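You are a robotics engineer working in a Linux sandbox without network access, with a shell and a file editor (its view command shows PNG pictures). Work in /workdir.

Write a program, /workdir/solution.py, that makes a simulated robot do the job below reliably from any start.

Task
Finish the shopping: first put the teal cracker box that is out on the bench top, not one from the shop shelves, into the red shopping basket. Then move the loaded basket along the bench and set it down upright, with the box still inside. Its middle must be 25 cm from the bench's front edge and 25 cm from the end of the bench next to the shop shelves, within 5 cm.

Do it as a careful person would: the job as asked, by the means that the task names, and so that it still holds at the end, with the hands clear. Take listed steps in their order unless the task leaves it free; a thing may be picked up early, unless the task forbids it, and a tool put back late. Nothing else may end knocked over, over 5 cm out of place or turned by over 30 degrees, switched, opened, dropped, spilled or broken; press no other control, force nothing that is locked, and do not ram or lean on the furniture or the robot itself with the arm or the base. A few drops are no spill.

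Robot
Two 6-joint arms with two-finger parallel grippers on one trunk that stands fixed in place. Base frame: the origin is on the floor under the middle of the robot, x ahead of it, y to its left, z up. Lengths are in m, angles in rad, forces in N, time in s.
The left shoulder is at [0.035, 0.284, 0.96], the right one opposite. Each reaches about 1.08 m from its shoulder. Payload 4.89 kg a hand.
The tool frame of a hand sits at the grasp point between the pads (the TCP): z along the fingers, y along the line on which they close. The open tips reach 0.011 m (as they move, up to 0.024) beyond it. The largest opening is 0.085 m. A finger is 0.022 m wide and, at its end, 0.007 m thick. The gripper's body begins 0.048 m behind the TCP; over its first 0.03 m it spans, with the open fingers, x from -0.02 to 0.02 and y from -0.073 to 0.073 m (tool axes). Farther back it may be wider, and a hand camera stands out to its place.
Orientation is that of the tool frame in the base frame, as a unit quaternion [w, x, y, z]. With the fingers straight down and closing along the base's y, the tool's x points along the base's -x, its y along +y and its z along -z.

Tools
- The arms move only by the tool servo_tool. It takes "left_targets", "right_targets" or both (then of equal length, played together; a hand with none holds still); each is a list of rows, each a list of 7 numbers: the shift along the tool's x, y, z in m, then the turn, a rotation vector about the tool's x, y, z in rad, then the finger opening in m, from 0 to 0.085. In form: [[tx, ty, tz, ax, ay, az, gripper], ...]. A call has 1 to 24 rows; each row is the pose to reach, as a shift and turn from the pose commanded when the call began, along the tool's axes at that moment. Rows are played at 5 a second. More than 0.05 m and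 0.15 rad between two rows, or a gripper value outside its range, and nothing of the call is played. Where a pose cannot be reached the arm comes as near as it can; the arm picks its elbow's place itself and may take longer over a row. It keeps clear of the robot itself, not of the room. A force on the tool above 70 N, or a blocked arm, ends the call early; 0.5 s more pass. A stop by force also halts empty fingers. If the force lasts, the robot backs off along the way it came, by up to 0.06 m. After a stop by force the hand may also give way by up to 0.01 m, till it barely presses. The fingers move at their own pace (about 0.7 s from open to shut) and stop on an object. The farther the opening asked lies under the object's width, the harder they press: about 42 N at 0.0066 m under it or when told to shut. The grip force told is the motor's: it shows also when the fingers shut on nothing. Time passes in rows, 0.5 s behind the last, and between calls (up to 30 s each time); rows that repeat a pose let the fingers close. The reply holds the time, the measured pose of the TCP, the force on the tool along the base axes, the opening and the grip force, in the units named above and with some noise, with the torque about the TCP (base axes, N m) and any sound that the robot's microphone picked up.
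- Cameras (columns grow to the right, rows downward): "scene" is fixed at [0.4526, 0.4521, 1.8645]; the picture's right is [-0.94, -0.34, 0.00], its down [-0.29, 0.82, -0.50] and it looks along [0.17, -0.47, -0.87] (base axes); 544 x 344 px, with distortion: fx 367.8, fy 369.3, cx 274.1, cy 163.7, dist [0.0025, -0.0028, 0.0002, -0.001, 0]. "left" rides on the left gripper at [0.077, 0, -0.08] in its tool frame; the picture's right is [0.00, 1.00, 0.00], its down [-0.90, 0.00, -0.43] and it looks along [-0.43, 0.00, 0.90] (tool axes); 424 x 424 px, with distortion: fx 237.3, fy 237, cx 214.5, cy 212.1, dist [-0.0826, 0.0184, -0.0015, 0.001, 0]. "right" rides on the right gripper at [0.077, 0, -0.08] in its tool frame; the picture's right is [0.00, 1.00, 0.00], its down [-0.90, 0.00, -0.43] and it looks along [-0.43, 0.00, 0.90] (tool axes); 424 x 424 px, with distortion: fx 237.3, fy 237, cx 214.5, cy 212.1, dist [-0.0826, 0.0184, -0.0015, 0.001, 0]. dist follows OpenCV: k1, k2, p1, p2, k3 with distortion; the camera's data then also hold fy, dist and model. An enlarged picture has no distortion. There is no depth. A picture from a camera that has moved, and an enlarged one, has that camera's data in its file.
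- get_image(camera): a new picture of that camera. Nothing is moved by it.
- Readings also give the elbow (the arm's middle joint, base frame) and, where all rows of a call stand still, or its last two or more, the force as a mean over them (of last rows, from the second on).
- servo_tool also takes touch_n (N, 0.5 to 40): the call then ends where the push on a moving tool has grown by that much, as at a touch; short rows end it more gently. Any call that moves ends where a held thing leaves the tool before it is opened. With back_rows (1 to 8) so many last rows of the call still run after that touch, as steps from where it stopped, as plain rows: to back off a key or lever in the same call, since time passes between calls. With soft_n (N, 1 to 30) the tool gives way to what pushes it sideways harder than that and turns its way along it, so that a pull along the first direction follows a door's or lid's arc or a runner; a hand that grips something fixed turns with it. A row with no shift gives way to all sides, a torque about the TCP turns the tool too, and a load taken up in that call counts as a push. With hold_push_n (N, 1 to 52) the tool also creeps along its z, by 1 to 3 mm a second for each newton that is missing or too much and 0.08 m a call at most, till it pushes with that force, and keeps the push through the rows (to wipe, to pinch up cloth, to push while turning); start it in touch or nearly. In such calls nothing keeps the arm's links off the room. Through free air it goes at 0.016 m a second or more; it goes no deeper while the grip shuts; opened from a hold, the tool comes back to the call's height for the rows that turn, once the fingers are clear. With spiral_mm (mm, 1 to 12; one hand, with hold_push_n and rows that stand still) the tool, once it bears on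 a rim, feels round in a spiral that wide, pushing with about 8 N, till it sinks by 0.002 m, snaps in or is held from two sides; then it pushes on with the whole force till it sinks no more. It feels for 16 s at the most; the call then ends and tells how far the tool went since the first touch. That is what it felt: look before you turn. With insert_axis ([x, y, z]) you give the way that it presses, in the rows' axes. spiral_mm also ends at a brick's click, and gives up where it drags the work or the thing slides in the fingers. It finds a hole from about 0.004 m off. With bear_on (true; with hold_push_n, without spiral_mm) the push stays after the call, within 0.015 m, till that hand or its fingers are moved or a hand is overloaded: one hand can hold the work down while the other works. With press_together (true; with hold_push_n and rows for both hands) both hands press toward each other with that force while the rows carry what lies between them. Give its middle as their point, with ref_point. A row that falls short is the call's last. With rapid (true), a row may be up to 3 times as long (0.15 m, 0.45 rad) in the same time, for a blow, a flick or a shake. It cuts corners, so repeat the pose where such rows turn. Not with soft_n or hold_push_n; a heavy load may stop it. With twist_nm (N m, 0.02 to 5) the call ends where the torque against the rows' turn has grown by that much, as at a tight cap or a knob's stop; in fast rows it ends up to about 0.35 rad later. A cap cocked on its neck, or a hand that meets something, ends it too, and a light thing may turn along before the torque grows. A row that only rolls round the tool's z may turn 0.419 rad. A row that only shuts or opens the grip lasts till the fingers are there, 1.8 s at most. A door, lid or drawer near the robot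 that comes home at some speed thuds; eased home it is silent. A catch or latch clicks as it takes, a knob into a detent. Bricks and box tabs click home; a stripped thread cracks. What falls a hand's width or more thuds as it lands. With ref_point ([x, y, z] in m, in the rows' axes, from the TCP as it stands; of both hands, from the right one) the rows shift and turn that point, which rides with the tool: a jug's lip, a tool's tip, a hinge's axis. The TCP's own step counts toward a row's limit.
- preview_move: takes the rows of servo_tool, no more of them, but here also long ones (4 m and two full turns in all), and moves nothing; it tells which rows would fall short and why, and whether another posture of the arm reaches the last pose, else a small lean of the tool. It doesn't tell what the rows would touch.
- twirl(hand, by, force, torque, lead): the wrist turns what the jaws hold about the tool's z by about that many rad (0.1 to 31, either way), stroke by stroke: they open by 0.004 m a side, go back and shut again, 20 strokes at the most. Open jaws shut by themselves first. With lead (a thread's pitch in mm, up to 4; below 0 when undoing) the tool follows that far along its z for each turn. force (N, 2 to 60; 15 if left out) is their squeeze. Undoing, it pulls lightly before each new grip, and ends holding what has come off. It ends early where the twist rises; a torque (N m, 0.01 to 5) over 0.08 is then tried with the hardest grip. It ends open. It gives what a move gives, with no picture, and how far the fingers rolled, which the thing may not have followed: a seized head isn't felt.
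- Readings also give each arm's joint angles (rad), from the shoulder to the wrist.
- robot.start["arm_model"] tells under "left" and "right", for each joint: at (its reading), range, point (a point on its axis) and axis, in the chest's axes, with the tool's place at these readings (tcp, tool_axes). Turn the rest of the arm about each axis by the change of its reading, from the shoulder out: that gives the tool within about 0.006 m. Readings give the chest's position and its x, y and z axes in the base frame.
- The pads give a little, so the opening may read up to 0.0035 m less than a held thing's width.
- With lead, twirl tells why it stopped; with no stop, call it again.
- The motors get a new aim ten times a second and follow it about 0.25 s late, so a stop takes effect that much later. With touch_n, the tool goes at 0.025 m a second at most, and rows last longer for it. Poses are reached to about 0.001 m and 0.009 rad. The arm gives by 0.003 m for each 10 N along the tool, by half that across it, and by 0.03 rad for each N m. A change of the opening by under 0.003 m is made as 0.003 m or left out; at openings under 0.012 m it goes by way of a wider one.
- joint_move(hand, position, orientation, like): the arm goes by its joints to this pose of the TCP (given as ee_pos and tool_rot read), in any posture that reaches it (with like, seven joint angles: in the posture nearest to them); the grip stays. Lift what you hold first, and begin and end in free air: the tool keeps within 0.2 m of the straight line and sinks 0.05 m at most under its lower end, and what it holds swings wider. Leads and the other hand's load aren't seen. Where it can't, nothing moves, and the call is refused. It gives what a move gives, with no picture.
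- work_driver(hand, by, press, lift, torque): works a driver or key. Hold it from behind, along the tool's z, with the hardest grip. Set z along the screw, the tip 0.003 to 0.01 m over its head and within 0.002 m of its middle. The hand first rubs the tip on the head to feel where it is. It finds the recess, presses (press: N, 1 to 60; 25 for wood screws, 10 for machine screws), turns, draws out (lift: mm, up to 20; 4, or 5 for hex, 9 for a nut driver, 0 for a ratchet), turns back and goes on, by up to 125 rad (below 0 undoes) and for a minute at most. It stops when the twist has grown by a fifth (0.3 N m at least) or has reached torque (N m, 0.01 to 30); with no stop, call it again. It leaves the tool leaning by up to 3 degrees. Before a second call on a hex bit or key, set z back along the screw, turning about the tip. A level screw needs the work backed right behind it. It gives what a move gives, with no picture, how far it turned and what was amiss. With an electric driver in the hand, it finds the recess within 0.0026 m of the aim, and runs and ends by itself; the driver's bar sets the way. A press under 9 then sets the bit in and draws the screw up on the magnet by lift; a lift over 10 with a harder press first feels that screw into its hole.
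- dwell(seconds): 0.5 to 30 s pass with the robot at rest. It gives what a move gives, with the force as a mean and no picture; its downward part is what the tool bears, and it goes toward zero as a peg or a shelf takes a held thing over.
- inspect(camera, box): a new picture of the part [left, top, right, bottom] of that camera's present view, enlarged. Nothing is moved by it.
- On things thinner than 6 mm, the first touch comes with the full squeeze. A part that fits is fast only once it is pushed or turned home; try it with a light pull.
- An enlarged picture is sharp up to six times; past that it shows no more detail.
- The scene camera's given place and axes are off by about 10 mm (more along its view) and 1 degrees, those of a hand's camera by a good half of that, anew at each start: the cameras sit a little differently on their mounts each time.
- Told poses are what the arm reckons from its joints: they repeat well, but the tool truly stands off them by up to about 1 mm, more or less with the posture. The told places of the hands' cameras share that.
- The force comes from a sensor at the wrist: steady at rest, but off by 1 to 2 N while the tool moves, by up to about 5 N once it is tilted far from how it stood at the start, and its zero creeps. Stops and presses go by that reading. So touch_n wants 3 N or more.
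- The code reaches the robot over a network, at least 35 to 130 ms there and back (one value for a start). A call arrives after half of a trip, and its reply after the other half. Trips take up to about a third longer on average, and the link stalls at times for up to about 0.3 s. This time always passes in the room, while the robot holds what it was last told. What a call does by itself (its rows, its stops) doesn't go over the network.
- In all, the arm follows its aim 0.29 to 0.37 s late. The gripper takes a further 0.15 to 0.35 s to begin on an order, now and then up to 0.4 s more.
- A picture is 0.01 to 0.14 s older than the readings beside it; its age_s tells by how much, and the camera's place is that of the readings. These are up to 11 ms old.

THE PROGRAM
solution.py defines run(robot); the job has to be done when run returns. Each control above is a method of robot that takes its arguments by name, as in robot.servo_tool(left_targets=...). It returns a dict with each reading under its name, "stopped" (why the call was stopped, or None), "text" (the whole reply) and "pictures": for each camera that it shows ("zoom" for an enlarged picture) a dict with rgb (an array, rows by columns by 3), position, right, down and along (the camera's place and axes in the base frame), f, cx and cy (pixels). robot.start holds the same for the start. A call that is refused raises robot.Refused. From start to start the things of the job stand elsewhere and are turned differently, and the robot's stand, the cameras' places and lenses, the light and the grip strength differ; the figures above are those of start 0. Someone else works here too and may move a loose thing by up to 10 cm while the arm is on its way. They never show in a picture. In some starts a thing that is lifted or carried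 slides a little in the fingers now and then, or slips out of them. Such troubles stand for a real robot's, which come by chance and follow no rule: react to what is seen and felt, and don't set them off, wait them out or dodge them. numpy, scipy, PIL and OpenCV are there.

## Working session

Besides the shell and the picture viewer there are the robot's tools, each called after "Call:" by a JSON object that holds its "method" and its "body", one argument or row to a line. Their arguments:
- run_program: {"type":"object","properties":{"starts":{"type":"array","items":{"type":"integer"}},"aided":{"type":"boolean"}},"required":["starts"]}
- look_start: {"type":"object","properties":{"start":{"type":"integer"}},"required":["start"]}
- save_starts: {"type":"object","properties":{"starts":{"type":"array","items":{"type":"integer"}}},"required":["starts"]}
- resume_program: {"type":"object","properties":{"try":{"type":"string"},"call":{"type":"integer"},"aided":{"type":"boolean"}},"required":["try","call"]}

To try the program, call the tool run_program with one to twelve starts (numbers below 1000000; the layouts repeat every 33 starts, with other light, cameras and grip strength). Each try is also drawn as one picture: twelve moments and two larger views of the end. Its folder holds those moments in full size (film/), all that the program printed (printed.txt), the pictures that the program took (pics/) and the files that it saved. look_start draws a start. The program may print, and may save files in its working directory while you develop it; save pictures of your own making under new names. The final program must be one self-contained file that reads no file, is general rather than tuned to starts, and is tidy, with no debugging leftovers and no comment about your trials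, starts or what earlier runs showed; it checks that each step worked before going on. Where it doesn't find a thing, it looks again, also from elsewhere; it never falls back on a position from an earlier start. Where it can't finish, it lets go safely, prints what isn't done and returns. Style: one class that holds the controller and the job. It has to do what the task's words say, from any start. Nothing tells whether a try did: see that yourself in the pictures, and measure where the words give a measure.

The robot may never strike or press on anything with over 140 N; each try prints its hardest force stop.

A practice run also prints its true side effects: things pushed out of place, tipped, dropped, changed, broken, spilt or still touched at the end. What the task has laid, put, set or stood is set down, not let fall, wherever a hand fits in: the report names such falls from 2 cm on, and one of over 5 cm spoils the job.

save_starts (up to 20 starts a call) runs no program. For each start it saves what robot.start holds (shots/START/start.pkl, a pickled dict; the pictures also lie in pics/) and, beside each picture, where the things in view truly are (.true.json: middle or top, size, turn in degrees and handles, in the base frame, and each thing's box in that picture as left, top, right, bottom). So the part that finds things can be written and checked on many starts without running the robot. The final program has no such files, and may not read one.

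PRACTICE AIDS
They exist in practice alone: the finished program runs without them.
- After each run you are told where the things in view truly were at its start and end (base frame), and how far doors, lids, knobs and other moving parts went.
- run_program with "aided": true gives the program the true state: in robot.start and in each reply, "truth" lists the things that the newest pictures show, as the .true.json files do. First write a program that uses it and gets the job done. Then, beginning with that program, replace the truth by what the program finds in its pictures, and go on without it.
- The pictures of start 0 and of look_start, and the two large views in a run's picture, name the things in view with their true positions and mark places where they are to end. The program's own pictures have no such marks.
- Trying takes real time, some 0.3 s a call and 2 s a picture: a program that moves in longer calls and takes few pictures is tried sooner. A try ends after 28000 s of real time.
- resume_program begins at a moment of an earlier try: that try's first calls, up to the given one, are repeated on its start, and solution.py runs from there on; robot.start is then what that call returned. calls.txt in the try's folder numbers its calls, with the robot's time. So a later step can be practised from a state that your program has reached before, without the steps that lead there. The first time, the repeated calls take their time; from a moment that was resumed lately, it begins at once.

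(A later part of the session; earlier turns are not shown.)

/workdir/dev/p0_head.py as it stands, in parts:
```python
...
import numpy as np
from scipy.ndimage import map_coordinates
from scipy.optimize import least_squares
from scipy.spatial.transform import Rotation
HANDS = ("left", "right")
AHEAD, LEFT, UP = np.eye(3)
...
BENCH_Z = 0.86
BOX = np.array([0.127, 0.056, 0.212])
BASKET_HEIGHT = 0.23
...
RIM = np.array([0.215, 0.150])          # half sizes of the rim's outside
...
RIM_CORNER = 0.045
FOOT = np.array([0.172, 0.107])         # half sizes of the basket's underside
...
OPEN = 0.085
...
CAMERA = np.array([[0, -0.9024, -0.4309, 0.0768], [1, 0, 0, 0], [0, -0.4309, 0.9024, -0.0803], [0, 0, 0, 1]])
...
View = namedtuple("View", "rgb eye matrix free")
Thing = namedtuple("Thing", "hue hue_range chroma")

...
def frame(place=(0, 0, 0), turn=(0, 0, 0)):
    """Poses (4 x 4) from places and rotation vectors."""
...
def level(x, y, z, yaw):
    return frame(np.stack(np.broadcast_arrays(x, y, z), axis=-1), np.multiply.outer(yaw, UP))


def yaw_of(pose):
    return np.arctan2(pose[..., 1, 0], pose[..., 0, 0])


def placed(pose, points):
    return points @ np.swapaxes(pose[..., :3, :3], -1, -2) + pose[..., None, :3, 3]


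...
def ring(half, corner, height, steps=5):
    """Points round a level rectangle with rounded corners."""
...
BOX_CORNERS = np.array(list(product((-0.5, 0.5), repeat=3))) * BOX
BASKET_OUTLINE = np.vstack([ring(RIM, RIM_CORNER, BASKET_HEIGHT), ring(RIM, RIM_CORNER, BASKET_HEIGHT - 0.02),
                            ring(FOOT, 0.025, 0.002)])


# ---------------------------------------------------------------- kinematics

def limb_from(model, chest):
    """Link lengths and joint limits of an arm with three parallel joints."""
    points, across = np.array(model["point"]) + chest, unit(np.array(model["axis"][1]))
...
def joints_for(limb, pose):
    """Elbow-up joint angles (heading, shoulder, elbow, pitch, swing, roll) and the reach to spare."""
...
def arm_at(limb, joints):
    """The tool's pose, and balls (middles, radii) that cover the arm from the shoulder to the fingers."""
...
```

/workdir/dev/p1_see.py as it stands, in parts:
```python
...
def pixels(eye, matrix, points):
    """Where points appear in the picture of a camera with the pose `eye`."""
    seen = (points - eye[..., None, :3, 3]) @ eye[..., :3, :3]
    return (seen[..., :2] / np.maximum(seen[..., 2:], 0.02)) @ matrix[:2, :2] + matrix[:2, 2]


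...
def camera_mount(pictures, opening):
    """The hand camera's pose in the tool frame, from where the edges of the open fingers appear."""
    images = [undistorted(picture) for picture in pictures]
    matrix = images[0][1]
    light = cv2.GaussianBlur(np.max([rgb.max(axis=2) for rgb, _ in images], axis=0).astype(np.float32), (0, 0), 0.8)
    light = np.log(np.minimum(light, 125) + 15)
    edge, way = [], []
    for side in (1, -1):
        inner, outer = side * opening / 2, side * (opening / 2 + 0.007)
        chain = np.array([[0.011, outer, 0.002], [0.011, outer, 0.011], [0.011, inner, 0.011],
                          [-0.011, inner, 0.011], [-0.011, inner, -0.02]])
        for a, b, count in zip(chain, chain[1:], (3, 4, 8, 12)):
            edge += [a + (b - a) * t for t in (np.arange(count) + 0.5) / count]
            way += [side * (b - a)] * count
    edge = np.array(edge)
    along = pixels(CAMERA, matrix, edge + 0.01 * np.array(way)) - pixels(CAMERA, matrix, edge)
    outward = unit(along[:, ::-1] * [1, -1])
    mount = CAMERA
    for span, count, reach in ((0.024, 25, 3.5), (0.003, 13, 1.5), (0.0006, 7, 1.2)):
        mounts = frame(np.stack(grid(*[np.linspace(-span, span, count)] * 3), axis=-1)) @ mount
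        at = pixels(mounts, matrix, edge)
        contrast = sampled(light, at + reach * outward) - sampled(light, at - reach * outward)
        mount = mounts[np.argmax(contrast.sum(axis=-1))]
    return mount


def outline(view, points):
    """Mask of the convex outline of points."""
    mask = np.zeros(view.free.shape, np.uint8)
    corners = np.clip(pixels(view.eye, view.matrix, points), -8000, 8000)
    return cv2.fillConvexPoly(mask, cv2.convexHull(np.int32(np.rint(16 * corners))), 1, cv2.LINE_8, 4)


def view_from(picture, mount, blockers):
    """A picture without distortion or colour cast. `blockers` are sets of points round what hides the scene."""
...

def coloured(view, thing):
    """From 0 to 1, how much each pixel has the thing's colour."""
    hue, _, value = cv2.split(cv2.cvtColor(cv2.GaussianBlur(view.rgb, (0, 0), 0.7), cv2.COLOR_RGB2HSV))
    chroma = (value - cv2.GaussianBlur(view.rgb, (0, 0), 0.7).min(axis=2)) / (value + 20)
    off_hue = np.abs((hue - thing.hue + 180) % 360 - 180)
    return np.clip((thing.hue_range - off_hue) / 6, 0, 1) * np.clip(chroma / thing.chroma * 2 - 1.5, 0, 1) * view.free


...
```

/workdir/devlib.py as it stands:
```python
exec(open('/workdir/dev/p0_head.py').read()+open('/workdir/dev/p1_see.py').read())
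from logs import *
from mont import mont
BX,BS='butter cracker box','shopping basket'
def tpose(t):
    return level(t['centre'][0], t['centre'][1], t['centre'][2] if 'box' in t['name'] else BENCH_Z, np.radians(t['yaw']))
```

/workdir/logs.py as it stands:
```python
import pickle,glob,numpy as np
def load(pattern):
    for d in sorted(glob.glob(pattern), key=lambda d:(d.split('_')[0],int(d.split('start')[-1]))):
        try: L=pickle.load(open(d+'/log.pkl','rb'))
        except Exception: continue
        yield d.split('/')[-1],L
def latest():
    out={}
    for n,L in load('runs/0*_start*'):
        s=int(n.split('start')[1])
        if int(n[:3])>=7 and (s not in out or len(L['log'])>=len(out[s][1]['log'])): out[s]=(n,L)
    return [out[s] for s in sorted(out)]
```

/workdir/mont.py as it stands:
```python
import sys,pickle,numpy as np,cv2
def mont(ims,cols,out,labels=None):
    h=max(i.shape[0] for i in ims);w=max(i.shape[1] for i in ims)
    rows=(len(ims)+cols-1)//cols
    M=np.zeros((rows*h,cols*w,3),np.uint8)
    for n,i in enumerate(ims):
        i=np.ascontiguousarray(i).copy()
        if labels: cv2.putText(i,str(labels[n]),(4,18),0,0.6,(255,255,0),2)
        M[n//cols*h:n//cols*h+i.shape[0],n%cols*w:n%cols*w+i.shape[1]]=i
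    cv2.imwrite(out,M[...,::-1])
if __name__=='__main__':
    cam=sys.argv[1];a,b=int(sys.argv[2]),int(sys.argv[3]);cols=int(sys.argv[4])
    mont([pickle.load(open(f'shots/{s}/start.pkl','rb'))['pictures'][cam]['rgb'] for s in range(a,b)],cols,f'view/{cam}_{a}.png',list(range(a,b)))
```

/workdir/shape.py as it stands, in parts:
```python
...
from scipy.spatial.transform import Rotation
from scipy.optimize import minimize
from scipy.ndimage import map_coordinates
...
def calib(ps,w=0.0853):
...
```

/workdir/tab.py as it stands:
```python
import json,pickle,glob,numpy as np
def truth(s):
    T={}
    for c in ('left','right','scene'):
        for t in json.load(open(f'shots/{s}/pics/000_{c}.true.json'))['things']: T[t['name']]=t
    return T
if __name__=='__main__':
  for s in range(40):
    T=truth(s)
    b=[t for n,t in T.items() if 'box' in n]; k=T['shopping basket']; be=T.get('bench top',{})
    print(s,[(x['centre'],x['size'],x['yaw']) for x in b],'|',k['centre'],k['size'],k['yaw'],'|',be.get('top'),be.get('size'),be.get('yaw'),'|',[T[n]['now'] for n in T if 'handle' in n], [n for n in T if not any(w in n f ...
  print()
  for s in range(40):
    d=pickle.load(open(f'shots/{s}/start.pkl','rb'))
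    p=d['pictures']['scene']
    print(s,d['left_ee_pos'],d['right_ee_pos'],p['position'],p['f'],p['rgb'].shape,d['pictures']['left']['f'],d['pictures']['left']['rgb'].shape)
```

```bash
cd /workdir; sed -i 's/outward = unit(along\[:, ::-1\] \* \[1, -1\])/outward = unit(along[:, ::-1] * [-1, 1])/' dev/p1_see.py
python3 - <<'E'
from devlib import *
import shape,time
mounts={}
for n,L in latest():
    o=[]
    for h in HANDS:
        ps=[L['start']['pictures'][h]]+[e['pic'] for e in L['log'] if e['hand']==h and e['tag'] in('survey',)]
        m=camera_mount(ps,0.0853); mounts[int(n.split('start')[1]),h]=m
        m1=camera_mount(ps[:1],0.0853)
        o+=[((m-CAMERA)[:3,3]*1e3).round(1),(1e3*abs(m-m1).max()).round(1),(1e3*abs((m-CAMERA)[:3,3]-shape.calib(ps)[0]).max()).round(1)]
    print(n,*o)
pickle.dump(mounts,open('mounts.pkl','wb'))
E
```

```text
007_start0 [ 4.5 -1.   1. ] 0.0 0.0 [-3.3  0.3  3.4] 0.2 0.0
008_start1 [ 2.7 -1.2 -3.7] 0.0 0.0 [ 5.1 -5.8  4.1] 0.0 0.0
008_start2 [ 8.7 -6.2 -1.7] 0.2 0.0 [-4.5  2.5  5.5] 0.2 0.0
008_start3 [-4.  -1.8 -4. ] 0.0 0.0 [-1.6  1.3  8.6] 0.6 0.0
008_start4 [-8.  -3.5 12.5] 0.2 0.0 [ 1.3  1.2 -7.1] 0.2 0.0
010_start5 [-9.5 -2.2  7.3] 0.0 0.0 [-1.7  0.8  7. ] 0.2 0.0
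010_start6 [1.5 4.2 0.4] 0.3 0.0 [ 0.2 -2.5  3.2] 0.4 0.0
008_start7 [-8.5  3.7  0.2] 0.2 0.0 [3.1 2.3 3.3] 0.1 0.0
008_start8 [-6.2 -8.8  4.8] 0.2 0.0 [1.7 0.5 0.7] 0.0 0.0
009_start9 [-5.  -1.3  0.2] 0.0 0.0 [ 7.5  2.7 -5.9] 0.0 0.0
010_start10 [-5.5 -4.8  7.5] 0.0 0.0 [4.5 2.2 6.2] 0.4 0.0
008_start11 [-8.  -2.3  2.3] 0.0 0.0 [-3.4  2.8  1.4] 0.0 0.0
008_start12 [ 0.5  0.8 -4.4] 0.7 0.0 [ 4.5  1.2 -6.2] 0.0 0.0
009_start13 [-3.2  9.8 -5.3] 0.2 0.0 [ 3.5 -1.2 -5. ] 0.4 0.0
010_start14 [ 4.7  9.2 -1.1] 2.5 0.0 [-3.   3.8 10.2] 0.2 0.0
009_start15 [-0.7  0.2  8.5] 0.2 0.0 [-0.7  2.2 -4.5] 0.2 0.0
009_start16 [-1.   3.2 10.5] 0.2 0.0 [ 2.3 -3.3 11. ] 0.2 0.0
010_start17 [3.3 7.3 9.8] 0.1 0.0 [  4.6   0.8 -10.9] 0.0 0.0
009_start18 [ 3.8  3.8 -1. ] 0.2 0.0 [-6.2 -2.  -1.9] 0.0 0.0
010_start19 [0.5 4.3 8. ] 0.1 0.0 [-3.   1.5  3.7] 0.5 0.0
010_start20 [-0.5  4.2  0. ] 0.2 0.0 [-1.7 -2.5  1.5] 0.1 0.0
010_start21 [ 4.  -1.7 -0.2] 0.0 0.0 [ 5.8 -3.5 -4.7] 0.0 0.0
010_start22 [-1.   4.  12.2] 0.0 0.0 [-2.5  4.3 -2.8] 0.2 0.0
010_start23 [ 6.5  0.  -9.4] 0.2 0.0 [ 0.8 -2.7 -2.2] 0.1 0.0
010_start24 [-2.7  2.2  2.8] 0.2 0.0 [-1.  -1.3 -5.4] 0.2 0.0
```

```bash
cd /workdir; python3 - <<'E'
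s=open('dev/p1_see.py').read()
s=s[:s.index('def coloured')]
s+='''def finger_parts(opening):
    """Corners of blocks that cover the fingers and the palm, in the tool frame."""
    pad = opening / 2
    blocks = [((-0.013, 0.013), (pad - 0.002, pad + 0.014), (-0.025, 0.013 + 0.16 * (OPEN - opening))),
              ((-0.022, 0.022), (pad / 2 + 0.012, pad / 2 + 0.055), (-0.06, -0.024 + 0.16 * (OPEN - opening))),
              ((-0.03, 0.02), (0, 0.04), (-0.06, -0.045))]
    return [np.array(list(product(*block))) * [1, side, 1] for block in blocks for side in (1, -1)]


def coloured(view, thing):
    """From 0 to 1, how much each pixel has the thing's colour."""
    rgb = cv2.GaussianBlur(view.rgb, (0, 0), 0.7)
    hue, _, value = cv2.split(cv2.cvtColor(rgb, cv2.COLOR_RGB2HSV))
    chroma = (value - rgb.min(axis=2)) / (value + 20)
    off_hue = np.abs((hue - thing.hue + 180) % 360 - 180)
    return np.clip((thing.hue_range - off_hue) / 6, 0, 1) * np.clip(2 * chroma / thing.chroma - 1.5, 0, 1) * view.free
'''
open('dev/p1_see.py','w').write(s)
E
cat >> devlib.py <<'E'
import os
mounts=pickle.load(open('mounts.pkl','rb'))
LIMB={}
def getview(L,s,e):
    h=e['hand']
    if (s,h) not in mounts:
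        mounts[s,h]=camera_mount([L['start']['pictures'][h]]+[x['pic'] for x in L['log'] if x['hand']==h and x['tag']=='survey'],0.0853); pickle.dump(mounts,open('mounts.pkl','wb'))
    o=HANDS[1-HANDS.index(h)]
    limb=limb_from(L['start']['arm_model'][o],np.array(L['start']['chest position']))
    _,mid,rad=arm_at(limb,joints_for(limb,e['aim'][o])[0])
    bl=[placed(e['aim'][h],p) for p in finger_parts(e['reading'][h+'_gripper_width'])]+[m+1.7*r*BOX_CORNERS/BOX for m,r in zip(mid,rad)]
    if e['tag'] in('over','lifted'): bl.append(placed(tpose(e['truth'][BX]),BOX_CORNERS*1.1))
    return view_from(e['pic'],mounts[s,h],bl)
E
python3 - <<'E'
from devlib import *
TEAL=Thing(172,26,0.17);RED=Thing(-2,18,0.3)
ims=[]
for n,L in latest():
    s=int(n.split('start')[1])
    if s in(1,23,14):
        for e in L['log']:
            if e['tag'] in('survey','hover','inside','rimhover') or (e['tag']=='over' and e['hand']=='left'):
                v=getview(L,s,e); im=np.clip(v.rgb,0,255)*0.6
                im[~v.free]+=[0,0,70]; t=coloured(v,TEAL)[...,None]; r=coloured(v,RED)[...,None]
                im=im*(1-t)+t*[0,255,0]; im=im*(1-r)+r*[255,0,255]
                ims.append(cv2.resize(np.clip(im,0,255).astype(np.uint8),(280,280),interpolation=cv2.INTER_AREA))
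mont(ims,6,'view/m.png')
E
```

```text
(no output)
```

View /workdir/view/m.png

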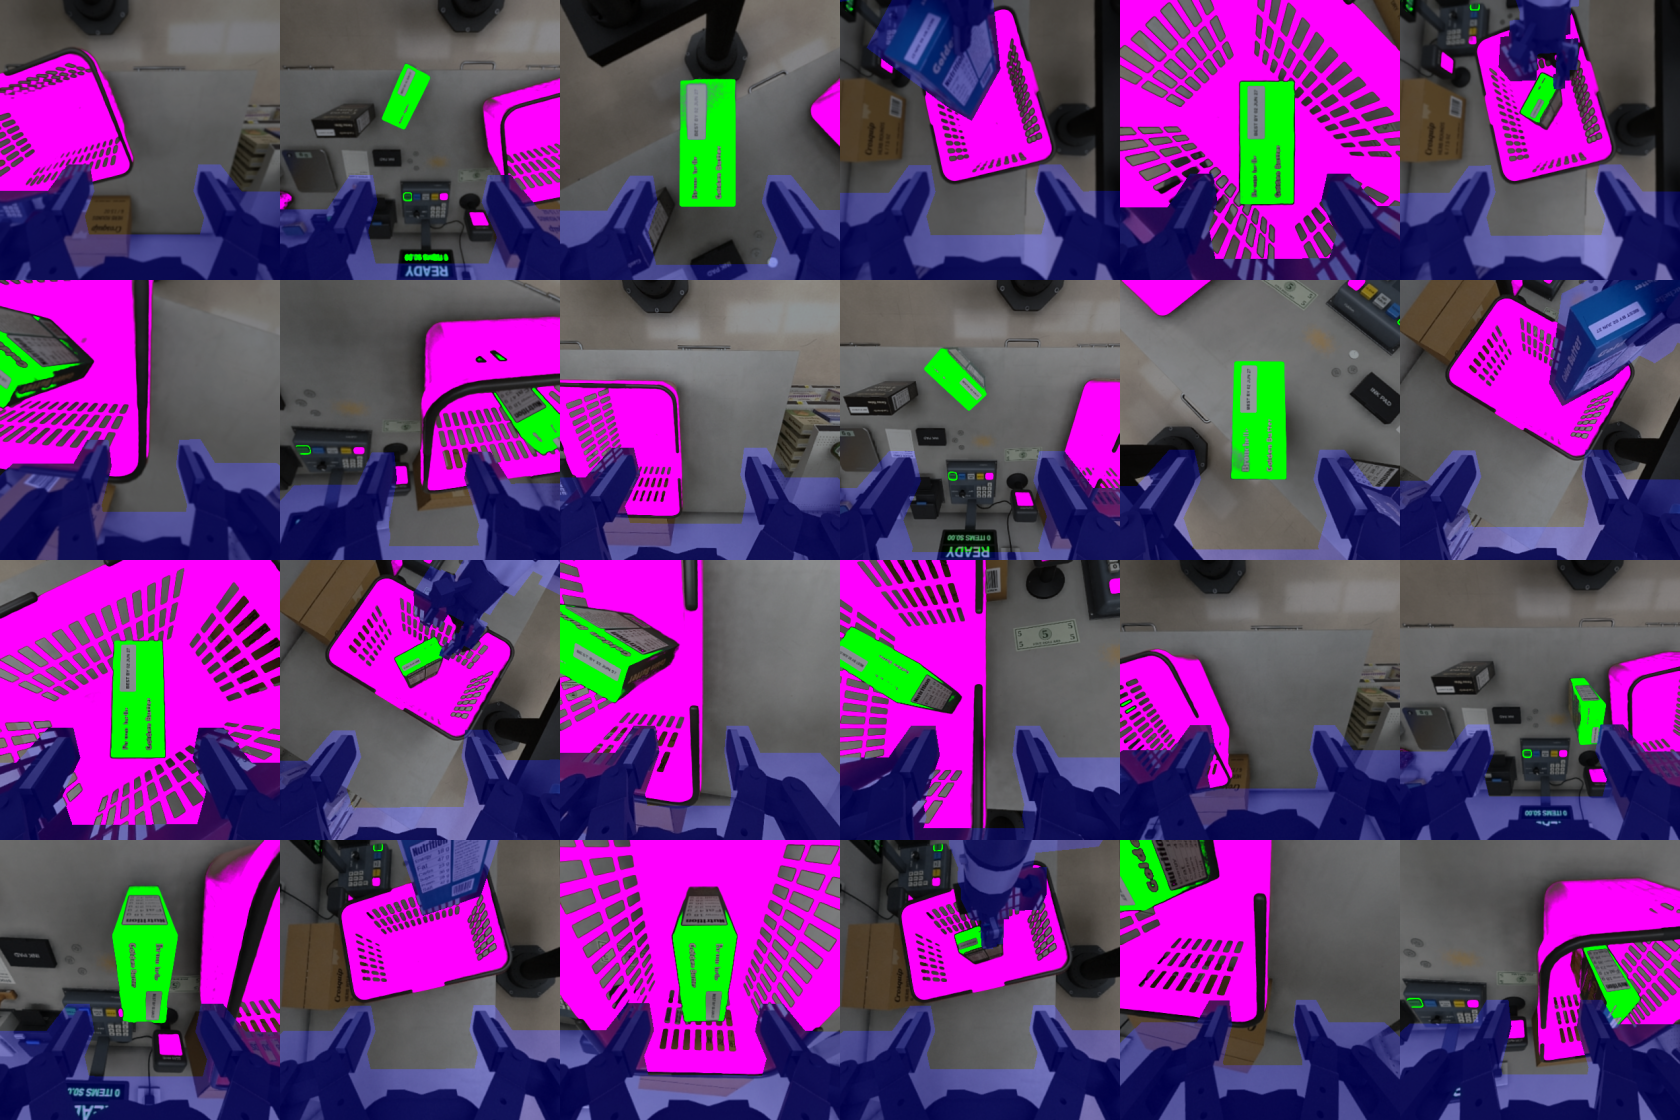

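```bash
cd /workdir; cat >> dev/p1_see.py <<'E'


def fit(views, thing, guesses, reach):
    """The pose on the bench, near one of the guesses, whose outline best covers the thing's colour in the views."""
    evidence = [np.float32((coloured(view, thing) - thing.doubt) * view.free) for view in views]

    def moved(guess, change):
        return frame(guess[:3, 3] + [change[0], change[1], 0], UP * change[2] / thing.radius) @ frame(-guess[:3, 3]) @ guess

    def loss(change, guess):
        pose = moved(guess, change)
        return -sum(weight * cv2.sumElems(cv2.copyTo(image, outline(view, placed(pose, points))))[0]
                    for view, image in zip(views, evidence) for weight, points in thing.parts)

    def improved(guess, step):
        found = minimize(loss, np.zeros(3), args=(guess,), method="Nelder-Mead", options=dict(
            initial_simplex=step * np.vstack([np.zeros(3), np.eye(3)]), xatol=step / 20, fatol=np.inf, maxfev=120))
        return found.fun, moved(guess, found.x)

    pose = min((improved(guess, reach) for guess in guesses), key=lambda result: result[0])[1]
    return improved(improved(pose, 0.012)[1], -0.004)[1]


def agreement(views, thing, pose):
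    """Shares of the thing's outline that are in view and that have its colour, and of the colour close outside it."""
    whole, seen, inside, around, outside = np.full(5, 1e-6)
    for view in views:
        colour, points = coloured(view, thing), placed(pose, thing.parts[0][1])
        mask = outline(view, points) > 0
        wider = cv2.dilate(np.uint8(mask), np.ones((19, 19))) > cv2.dilate(np.uint8(mask), np.ones((7, 7)))
        whole += cv2.contourArea(cv2.convexHull(np.float32(pixels(view.eye, view.matrix, points))))
        seen += np.sum(mask & view.free)
        inside += colour[mask].sum()
        around += np.sum(wider & view.free)
        outside += colour[wider].sum()
    return seen / whole, inside / seen, outside / around
E
python3 - <<'E'
s=open('/workdir/dev/p0_head.py').read()
s=s.replace('Thing = namedtuple("Thing", "hue hue_range chroma")','Thing = namedtuple("Thing", "hue hue_range chroma doubt radius parts")')
s=s.replace("least_squares","minimize")
s=s.replace('''BASKET_OUTLINE = np.vstack([ring(RIM, RIM_CORNER, BASKET_HEIGHT), ring(RIM, RIM_CORNER, BASKET_HEIGHT - 0.02),
                            ring(FOOT, 0.025, 0.002)])
''','''BASKET_OUTLINE = np.vstack([ring(RIM, RIM_CORNER, BASKET_HEIGHT), ring(RIM, RIM_CORNER, BASKET_HEIGHT - 0.02),
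                            ring(FOOT, 0.025, 0.002)])
TEAL_BOX = Thing(hue=172, hue_range=26, chroma=0.17, doubt=0.25, radius=0.07, parts=[(1, BOX_CORNERS)])
RED_BASKET = Thing(hue=-2, hue_range=18, chroma=0.3, doubt=0.4, radius=0.2, parts=[
    (1, BASKET_OUTLINE),                # the dark handles lie between the next two rings
    (-2, ring(RIM - 0.001, RIM_CORNER, BASKET_HEIGHT + 0.004)),
    (2, ring(RIM - 0.011, RIM_CORNER - 0.01, BASKET_HEIGHT + 0.004))])
''')
open('/workdir/dev/p0_head.py','w').write(s)
E
cat > tfit.py <<'E'
from devlib import *
import time,collections,sys
rng=np.random.default_rng(0)
def err(p,t):
    d=(p[:2,3]-t[:2,3])*1e3; a=(np.degrees(yaw_of(p)-yaw_of(t))+90)%180-90
    return [*d,a]
R=collections.defaultdict(list)
for n,L in latest():
    s=int(n.split('start')[1]); G=collections.defaultdict(list)
    for e in L['log']: G[e['tag']].append(e); G[e['tag']+'_'+e['hand'][0]].append(e)
    for thing,name,tags in ((TEAL_BOX,BX,['survey_r','boxview','hover','around','inside_r','inside_l','inside','rimhover','final']),(RED_BASKET,BS,['survey','watch0','over_l','inside_l','rimhover','final'])):
        for tag in tags:
            es=G[tag][-(1 if '_' in tag or tag in('hover','boxview','around','watch0','final') else 2):]
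            if not es: continue
            vs=[getview(L,s,e) for e in es]; t=tpose(es[-1]['truth'][name])
            g=t@level(*rng.normal(0,0.02,2),0,rng.normal(0,0.15))
            t0=time.time(); p=fit(vs,thing,[g],0.03); dt=time.time()-t0
            R[name[:3],tag].append([s,*err(p,t),*agreement(vs,thing,p),dt])
np.set_printoptions(precision=2,suppress=True,linewidth=200)
for k,v in R.items():
    v=np.array(v); d=np.hypot(v[:,1],v[:,2])
    print(k,len(v),'pos med/max',np.median(d).round(1),d.max().round(1),int(v[d.argmax(),0]),'yaw',np.median(abs(v[:,3])).round(1),abs(v[:,3]).max().round(1),'seen',v[:,4].min().round(2),'match',v[:,5].min().round(2),v[:,5].max().round(2),'spill',v[:,6].max().round(2),'t',v[:,7].mean().round(2),'bad',[int(x) for x in v[(d>8)|(abs(v[:,3])>4),0]])
E
python3 tfit.py
```

```text
('but', 'survey_r') 25 pos med/max 4.2 9.3 22 yaw 1.3 20.1 seen 0.92 match 0.53 0.82 spill 0.01 t 0.08 bad [11, 22]
('but', 'boxview') 25 pos med/max 1.8 5.6 3 yaw 0.4 1.5 seen 1.01 match 0.7 0.87 spill 0.0 t 0.07 bad []
('but', 'hover') 25 pos med/max 1.3 5.4 12 yaw 0.1 1.0 seen 1.01 match 0.61 0.82 spill 0.0 t 0.08 bad []
('but', 'around') 25 pos med/max 1.4 14.3 12 yaw 0.4 48.6 seen 0.54 match 0.58 0.79 spill 0.03 t 0.09 bad [12]
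('but', 'inside_r') 23 pos med/max 1.8 6.8 12 yaw 0.2 1.6 seen 1.01 match 0.62 0.81 spill 0.0 t 0.08 bad []
('but', 'inside_l') 23 pos med/max 4.7 119.1 11 yaw 2.3 74.4 seen 0.23 match 0.41 0.63 spill 0.02 t 0.07 bad [1, 4, 9, 11, 16, 17, 21, 23]
('but', 'inside') 23 pos med/max 1.6 27.1 23 yaw 0.3 21.3 seen 0.94 match 0.51 0.75 spill 0.09 t 0.12 bad [23]
('but', 'rimhover') 23 pos med/max 5.9 35.4 20 yaw 4.3 35.9 seen 0.18 match 0.29 0.67 spill 0.07 t 0.13 bad [0, 1, 2, 4, 5, 7, 9, 11, 12, 16, 18, 20, 21]
('but', 'final') 23 pos med/max 3.3 8.0 4 yaw 1.8 6.7 seen 1.02 match 0.52 0.81 spill 0.0 t 0.07 bad [9, 13]
('sho', 'survey') 25 pos med/max 2.8 48.2 21 yaw 0.7 4.9 seen 0.34 match 0.71 0.85 spill 0.15 t 0.25 bad [4, 11, 13, 16, 17, 21]
('sho', 'watch0') 25 pos med/max 3.1 9.0 6 yaw 0.4 1.1 seen 1.0 match 0.73 0.81 spill 0.04 t 0.14 bad [6]
('sho', 'over_l') 23 pos med/max 3.3 29.8 11 yaw 0.4 1.0 seen 0.65 match 0.68 0.83 spill 0.05 t 0.14 bad [11, 19]
('sho', 'inside_l') 23 pos med/max 3.2 6.9 9 yaw 0.3 0.9 seen 0.66 match 0.62 0.71 spill 0.04 t 0.14 bad []
('sho', 'rimhover') 23 pos med/max 2.4 42.2 24 yaw 0.6 12.6 seen 0.02 match 0.49 0.67 spill 0.21 t 0.29 bad [11, 12, 13, 15, 17, 23, 24]
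('sho', 'final') 23 pos med/max 3.7 8.0 21 yaw 0.3 1.0 seen 1.0 match 0.66 0.71 spill 0.0 t 0.15 bad [21]
```

```bash
cd /workdir; cat >> devlib.py <<'E'
def err(p,t):
    d=(p[:2,3]-t[:2,3])*1e3; a=(np.degrees(yaw_of(p)-yaw_of(t))+90)%180-90
    return np.array([*d,a])
def draw(v,items):
    im=np.clip(v.rgb,0,255).astype(np.uint8).copy(); im[~v.free]//=2
    for thing,pose,col in items:
        for w,pts in thing.parts:
            cv2.polylines(im,[cv2.convexHull(np.int32(np.clip(pixels(v.eye,v.matrix,placed(pose,pts)),-8000,8000)*16))],True,col,1,cv2.LINE_AA,4)
    return im
def score(vs,thing,pose):
    return sum(w*((coloured(v,thing)-thing.doubt)*v.free*outline(v,placed(pose,p))).sum() for v in vs for w,p in thing.parts)
E
python3 - <<'E'
from devlib import *
np.set_printoptions(precision=1,suppress=True,linewidth=200)
ims=[];lab=[]
for n,L in latest():
    s=int(n.split('start')[1])
    for tag,ss in (('rimhover',(11,12,13,15,17,23,24)),('survey',(4,11,13,16,17,21)),('over',(11,19)),('watch0',(6,)),('final',(21,))):
        if s in ss:
            es=[e for e in L['log'] if e['tag']==tag][-(1 if tag in('over','watch0','final') else 2):]
            vs=[getview(L,s,e) for e in es]; t=tpose(es[-1]['truth'][BS]); p=fit(vs,RED_BASKET,[t],0.01)
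            print(s,tag,err(p,t),score(vs,RED_BASKET,p).round(),score(vs,RED_BASKET,t).round())
            if np.hypot(*err(p,t)[:2])>6.5:
                for v in vs: ims.append(draw(v,[(RED_BASKET,t,(0,255,0)),(RED_BASKET,p,(255,255,0))])); lab.append(s)
mont(ims[:12],4,'view/m.png',lab)
E
```

```text
4 survey [-0.9 -4.3 -1. ] 13775.0 13069.0
6 watch0 [-1.  -9.7  0.3] 18073.0 16592.0
11 rimhover [ 1.6 -0.6  0.1] 23093.0 21828.0
11 survey [-0.2 -4.2 -0.2] 14557.0 13950.0
11 over [0.5 0.2 0.3] 14505.0 14337.0
12 rimhover [1.4 0.3 0.6] 26597.0 25224.0
13 rimhover [-0.9  1.5  0.5] 31578.0 31236.0
13 survey [ 3.  -0.9  0.7] 17310.0 16414.0
15 rimhover [ 2.2 -0.  -0.1] 16269.0 16069.0
16 survey [4.4 2.6 0.7] 13770.0 12606.0
17 rimhover [ 0.  -0.4 -0.2] 28828.0 28639.0
17 survey [-0.3 -1.6 -0.2] 21706.0 21466.0
19 over [1.2 1.  0.1] 13851.0 13573.0
21 survey [-1.8  1.4  1.5] 24420.0 23761.0
21 final [ 7.9  0.9 -0.7] 14558.0 13096.0
23 rimhover [ 0.9 -1.  -0.6] 26340.0 25155.0
24 rimhover [ 5.9 -1.   0.6] 28075.0 27768.0
```

View /workdir/view/m.png

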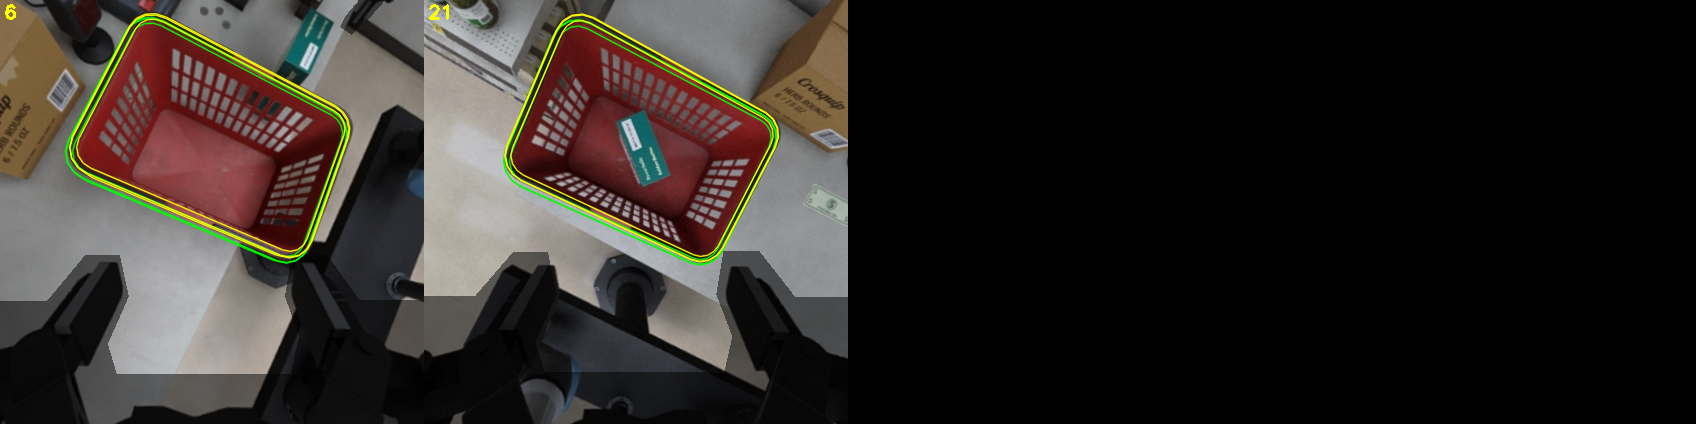

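```bash
cd /workdir; python3 - <<'E'
s=open('dev/p1_see.py').read()
s=s[:s.index('def fit(')]
s+='''def fit(views, thing, guesses):
    """The level pose, near one of the guesses, whose outline best covers the thing's colour; and its score."""
    evidence = [np.float32((coloured(view, thing) - thing.doubt) * view.free) for view in views]

    def moved(pose, change):
        return frame([change[0], change[1], 0]) @ pose @ frame(turn=UP * change[2] / thing.radius)

    def loss(change, start, parts):
        pose = moved(start, change)
        return -sum(weight * cv2.sumElems(cv2.copyTo(image, outline(view, placed(pose, points))))[0]
                    for view, image in zip(views, evidence) for weight, points in parts)

    def improved(starts, step, parts):
        options = dict(initial_simplex=step * np.eye(4, 3, -1), xatol=abs(step) / 20, fatol=np.inf, maxfev=120)
        found = [minimize(loss, np.zeros(3), (start, parts), "Nelder-Mead", options=options) for start in starts]
        best = np.argmin([result.fun for result in found])
        return moved(starts[best], found[best].x), -found[best].fun

    rough = improved(guesses, 0.03, thing.parts[:1])[0]
    again = improved([rough], -0.02, thing.parts[:1])[0]
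    pose = improved([guesses[0], rough, again], 0.01, thing.parts)[0]
    return improved([pose], -0.005, thing.parts)


def guesses_from(views, thing, height):
    """Poses with the origin at that height which would put the thing on the largest patches of its colour."""
    middle = height + thing.parts[0][1][:, 2].mean()
    spots = []
    for view in views:
        mask = cv2.morphologyEx(np.uint8(coloured(view, thing) > 0.5), cv2.MORPH_CLOSE, np.ones((7, 7)))
        _, _, stats, centres = cv2.connectedComponentsWithStats(mask)
        for area, centre in zip(stats[1:, cv2.CC_STAT_AREA], centres[1:]):
            ray = view.eye[:3, :3] @ np.linalg.solve(view.matrix, [*centre, 1])
            if ray[2] < -0.3 and area > 100:
                spots.append((area, view.eye[:3, 3] + ray * (middle - view.eye[2, 3]) / ray[2]))
    spots.sort(key=lambda spot: -spot[0])
    return [level(x, y, height, yaw) for _, (x, y, _) in spots[:3] for yaw in np.radians([0, 45, 90, 135])]


def agreement(views, thing, pose):
    """Shares of the thing's outline that are in view and that have its colour, and of the colour close outside it."""
    whole, seen, inside, around, outside = np.full(5, 1e-6)
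    for view in views:
        colour, points = coloured(view, thing), placed(pose, thing.parts[0][1])
        mask = outline(view, points)
        wider = cv2.dilate(mask, np.ones((21, 21))) > cv2.dilate(mask, np.ones((9, 9)))
        whole += cv2.contourArea(cv2.convexHull(np.float32(pixels(view.eye, view.matrix, points))))
        seen += np.sum(mask * view.free)
        inside += np.sum(mask * colour)
        around += np.sum(wider * view.free)
        outside += np.sum(wider * colour)
    return seen / whole, inside / seen, outside / around


def bench_corner(view):
    """Where a sharp edge along y meets one along x round a plain patch at the bench's height; and how clearly."""
    cell, run = 0.003, 70
    x, y = np.meshgrid(np.arange(0.15, 1.0, cell), np.arange(0.05, 1.15, cell), indexing="ij")
    at = np.float32(pixels(view.eye, view.matrix, np.stack([x, y, 0 * x + BENCH_Z], axis=-1)))
    clear = cv2.erode(np.uint8(view.free & (coloured(view, RED_BASKET) < 0.1)), np.ones((15, 15)))
    clear = cv2.erode(cv2.remap(clear, at, None, cv2.INTER_NEAREST), np.ones((7, 7))).astype(np.float32)
    red, green, blue = cv2.split(np.log(cv2.remap(view.rgb, at, None, cv2.INTER_LINEAR) + 20))
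    tones = np.dstack([green, 4 * (red - blue)])
    strengths = []
    for axis in (0, 1):
        steps = gaussian_filter1d(tones, 1.2, axis, order=1) - gaussian_filter1d(tones, 4, axis, order=1)
        steps = np.clip(gaussian_filter1d(steps, 3, 1 - axis), -0.02, 0.02) * clear[..., None]
        shift = (run // 2 - 1) * (1 if axis == 0 else -1)
        strengths.append(np.linalg.norm(uniform_filter1d(steps, run, 1 - axis, origin=shift), axis=-1))
    inner = np.roll(maximum_filter1d(strengths[0], run, 0, origin=-run // 2), -7, 0) + \\
        np.roll(maximum_filter1d(strengths[1], run, 1, origin=run // 2 - 1), 7, 1)
    clarity = np.sqrt(strengths[0] * strengths[1]) / (inner + 0.002)
    best = np.unravel_index(np.argmax(clarity), clarity.shape)
    return np.array([x[best], y[best]]), clarity[best]
'''
open('dev/p1_see.py','w').write(s)
s=open('dev/p0_head.py').read()
s=s.replace("from scipy.ndimage import map_coordinates","from scipy.ndimage import gaussian_filter1d, map_coordinates, maximum_filter1d, uniform_filter1d")
open('dev/p0_head.py','w').write(s)
E
cat >> devlib.py <<'E'
from tab import truth as shot_truth
def true_corner(L,s):
    for T in [e['truth'] for e in L['log']][::-1]+[shot_truth(s%33)]:
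        if 'bench top' in T: b=T['bench top']['top']; return np.array([b[0]-.401,b[1]+.975])
E
cat > tcorner.py <<'E'
from devlib import *
np.set_printoptions(precision=1,suppress=True,linewidth=200)
import time
for n,L in latest():
    s=int(n.split('start')[1]); c=true_corner(L,s); o=[]
    for e in L['log']:
        if e['hand']=='left' and e['tag'] in('survey','corner','watch0','final'):
            t=time.time(); p,q=bench_corner(getview(L,s,e)); o.append(f"{e['tag'][:3]} {((p-c)*1e3).round().astype(int)} {q:.1f}")
    print(s,*[x.ljust(24) for x in o])
print(time.time()-t)
E
python3 tcorner.py
```

```text
0 sur [ 14 -13] 2.2        cor [ 158 -286] 1.9      wat [ 122 -175] 4.3      fin [ 26 104] 2.3       
1 sur [ 17 -11] 3.2        cor [ 17 -11] 2.3        wat [-109 -647] 1.6      fin [  11 -638] 1.9     
2 sur [ 12 -17] 3.4        cor [ 15 -17] 2.8        wat [   6 -359] 1.8      fin [ 72 106] 2.5       
3 sur [  -2 -348] 3.9      cor [  4 -18] 2.1        wat [ -62 -333] 1.6      fin [310  18] 1.5       
4 sur [ 11 -29] 2.3        cor [ 17 -20] 2.4        wat [ 110 -332] 4.9      fin [14  1] 1.7         
5 sur [ 198 -449] 2.1      cor [ 3 -5] 2.2          wat [ 198 -338] 2.1      fin [114 121] 2.3       
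6 sur [11 -9] 3.0          cor [  2 -12] 2.4        wat [ 527 -597] 1.4     
7 sur [  4 -17] 2.4        cor [ 13 -20] 2.6        wat [ 103 -299] 3.7      fin [4 1] 1.4           
8 sur [  6 -15] 2.1        cor [  0 -15] 2.5        wat [   6 -438] 2.7      fin [-18  -6] 5.0       
9 sur [ 15 -26] 3.6        cor [ 18 -23] 2.7        wat [  21 -185] 1.3      fin [90 61] 4.5         
10 sur [  12 -443] 3.9      cor [  6 -14] 2.5        wat [ -48 -383] 3.6     
11 sur [ 14 -15] 2.2        cor [ 5 -3] 2.0          wat [  11 -597] 2.4      fin [-1 -3] 1.7         
12 sur [ 7 -9] 2.6          cor [ 10 -12] 2.6        wat [ -77 -372] 1.7      fin [235  99] 1.4       
13 sur [ 12 -21] 3.1        cor [ 18 -18] 2.0        wat [ -66 -297] 1.5      fin [-63 -93] 2.8       
14 sur [17 -9] 3.1          cor [  68 -375] 2.7      wat [ -40 -339] 1.9      fin [-64  15] 2.3       
15 sur [   8 -387] 3.2      cor [ 2 -6] 2.8          wat [ -76 -588] 3.4      fin [434  27] 1.7       
16 sur [ 14 -16] 3.2        cor [ 14 -16] 2.3        wat [  14 -532] 1.3      fin [17 -7] 2.0         
17 sur [ 14 -18] 2.4        cor [ 17 -15] 2.7        wat [ 20 -15] 1.9        fin [452  24] 1.6       
18 sur [  18 -228] 3.6      cor [  9 -15] 2.7        wat [   6 -183] 1.5      fin [ 75 108] 2.2       
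19 sur [ 15 -10] 3.0        cor [  9 -13] 2.8        wat [ 474 -544] 1.2      fin [  0 -16] 2.2       
20 sur [ 17 -15] 3.6        cor [ 14 -15] 2.9        wat [-100 -477] 2.7      fin [ 11 -15] 2.4       
21 sur [ -2 -10] 2.7        cor [ -2 -10] 2.8        wat [   4 -352] 2.1      fin [ 31 101] 2.3       
22 sur [  9 -18] 2.6        cor [  3 -18] 2.4        wat [ 15 -12] 1.9        fin [24 -3] 1.7         
23 sur [ 11 -17] 2.3        cor [ 14 -17] 2.3        wat [-202 -641] 1.2      fin [ 17 -17] 1.6       
24 sur [  9 -13] 2.3        cor [  3 -13] 2.0        wat [-111 -433] 2.2      fin [ 6 14] 4.0         
0.1687943935394287
```

```bash
cd /workdir; cat > tc2.py <<'E'
from devlib import *
ims=[];lab=[]
for n,L in latest():
    s=int(n.split('start')[1]); c=true_corner(L,s)
    if s not in (0,3,5,11,14,18): continue
    for e in L['log']:
        if e['hand']=='left' and e['tag'] in('survey','corner'):
            view=getview(L,s,e)
            cell, run = 0.003, 70
            x, y = np.meshgrid(np.arange(0.15, 1.0, cell), np.arange(0.15, 1.0, cell), indexing="ij")
            at = np.float32(pixels(view.eye, view.matrix, np.stack([x, y, 0 * x + BENCH_Z], axis=-1)))
            clear = cv2.erode(np.uint8(view.free & (coloured(view, RED_BASKET) < 0.1)), np.ones((15, 15)))
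            clear = cv2.erode(cv2.remap(clear, at, None, cv2.INTER_NEAREST), np.ones((7, 7))).astype(np.float32)
            R=cv2.remap(view.rgb, at, None, cv2.INTER_LINEAR)
            red, green, blue = cv2.split(np.log(R + 20))
            tones = np.dstack([green, 4 * (red - blue)])
            st=[]
            for axis in (0, 1):
                steps = gaussian_filter1d(tones, 1.2, axis, order=1)
                steps = np.clip(gaussian_filter1d(steps, 2, 1 - axis), -0.03, 0.03) * clear[..., None]
                shift = (run // 2 - 1) * (1 if axis == 0 else -1)
                st.append(np.linalg.norm(uniform_filter1d(steps, run, 1 - axis, origin=shift), axis=-1))
            a=np.clip(R,0,255).astype(np.uint8); b=np.clip(np.dstack([st[0],st[1],0*st[0]])*8000,0,255).astype(np.uint8)
            cc=np.clip(128+np.dstack([red-blue]*3)*700,0,255).astype(np.uint8)
            for im in(a,cc,b): cv2.circle(im,(int((c[1]-.15)/cell),int((c[0]-.15)/cell)),6,(0,0,255),1); ims.append(im); lab.append(s)
mont(ims,6,'view/m.png',lab)
E
python3 tc2.py
```

```text
(no output)
```

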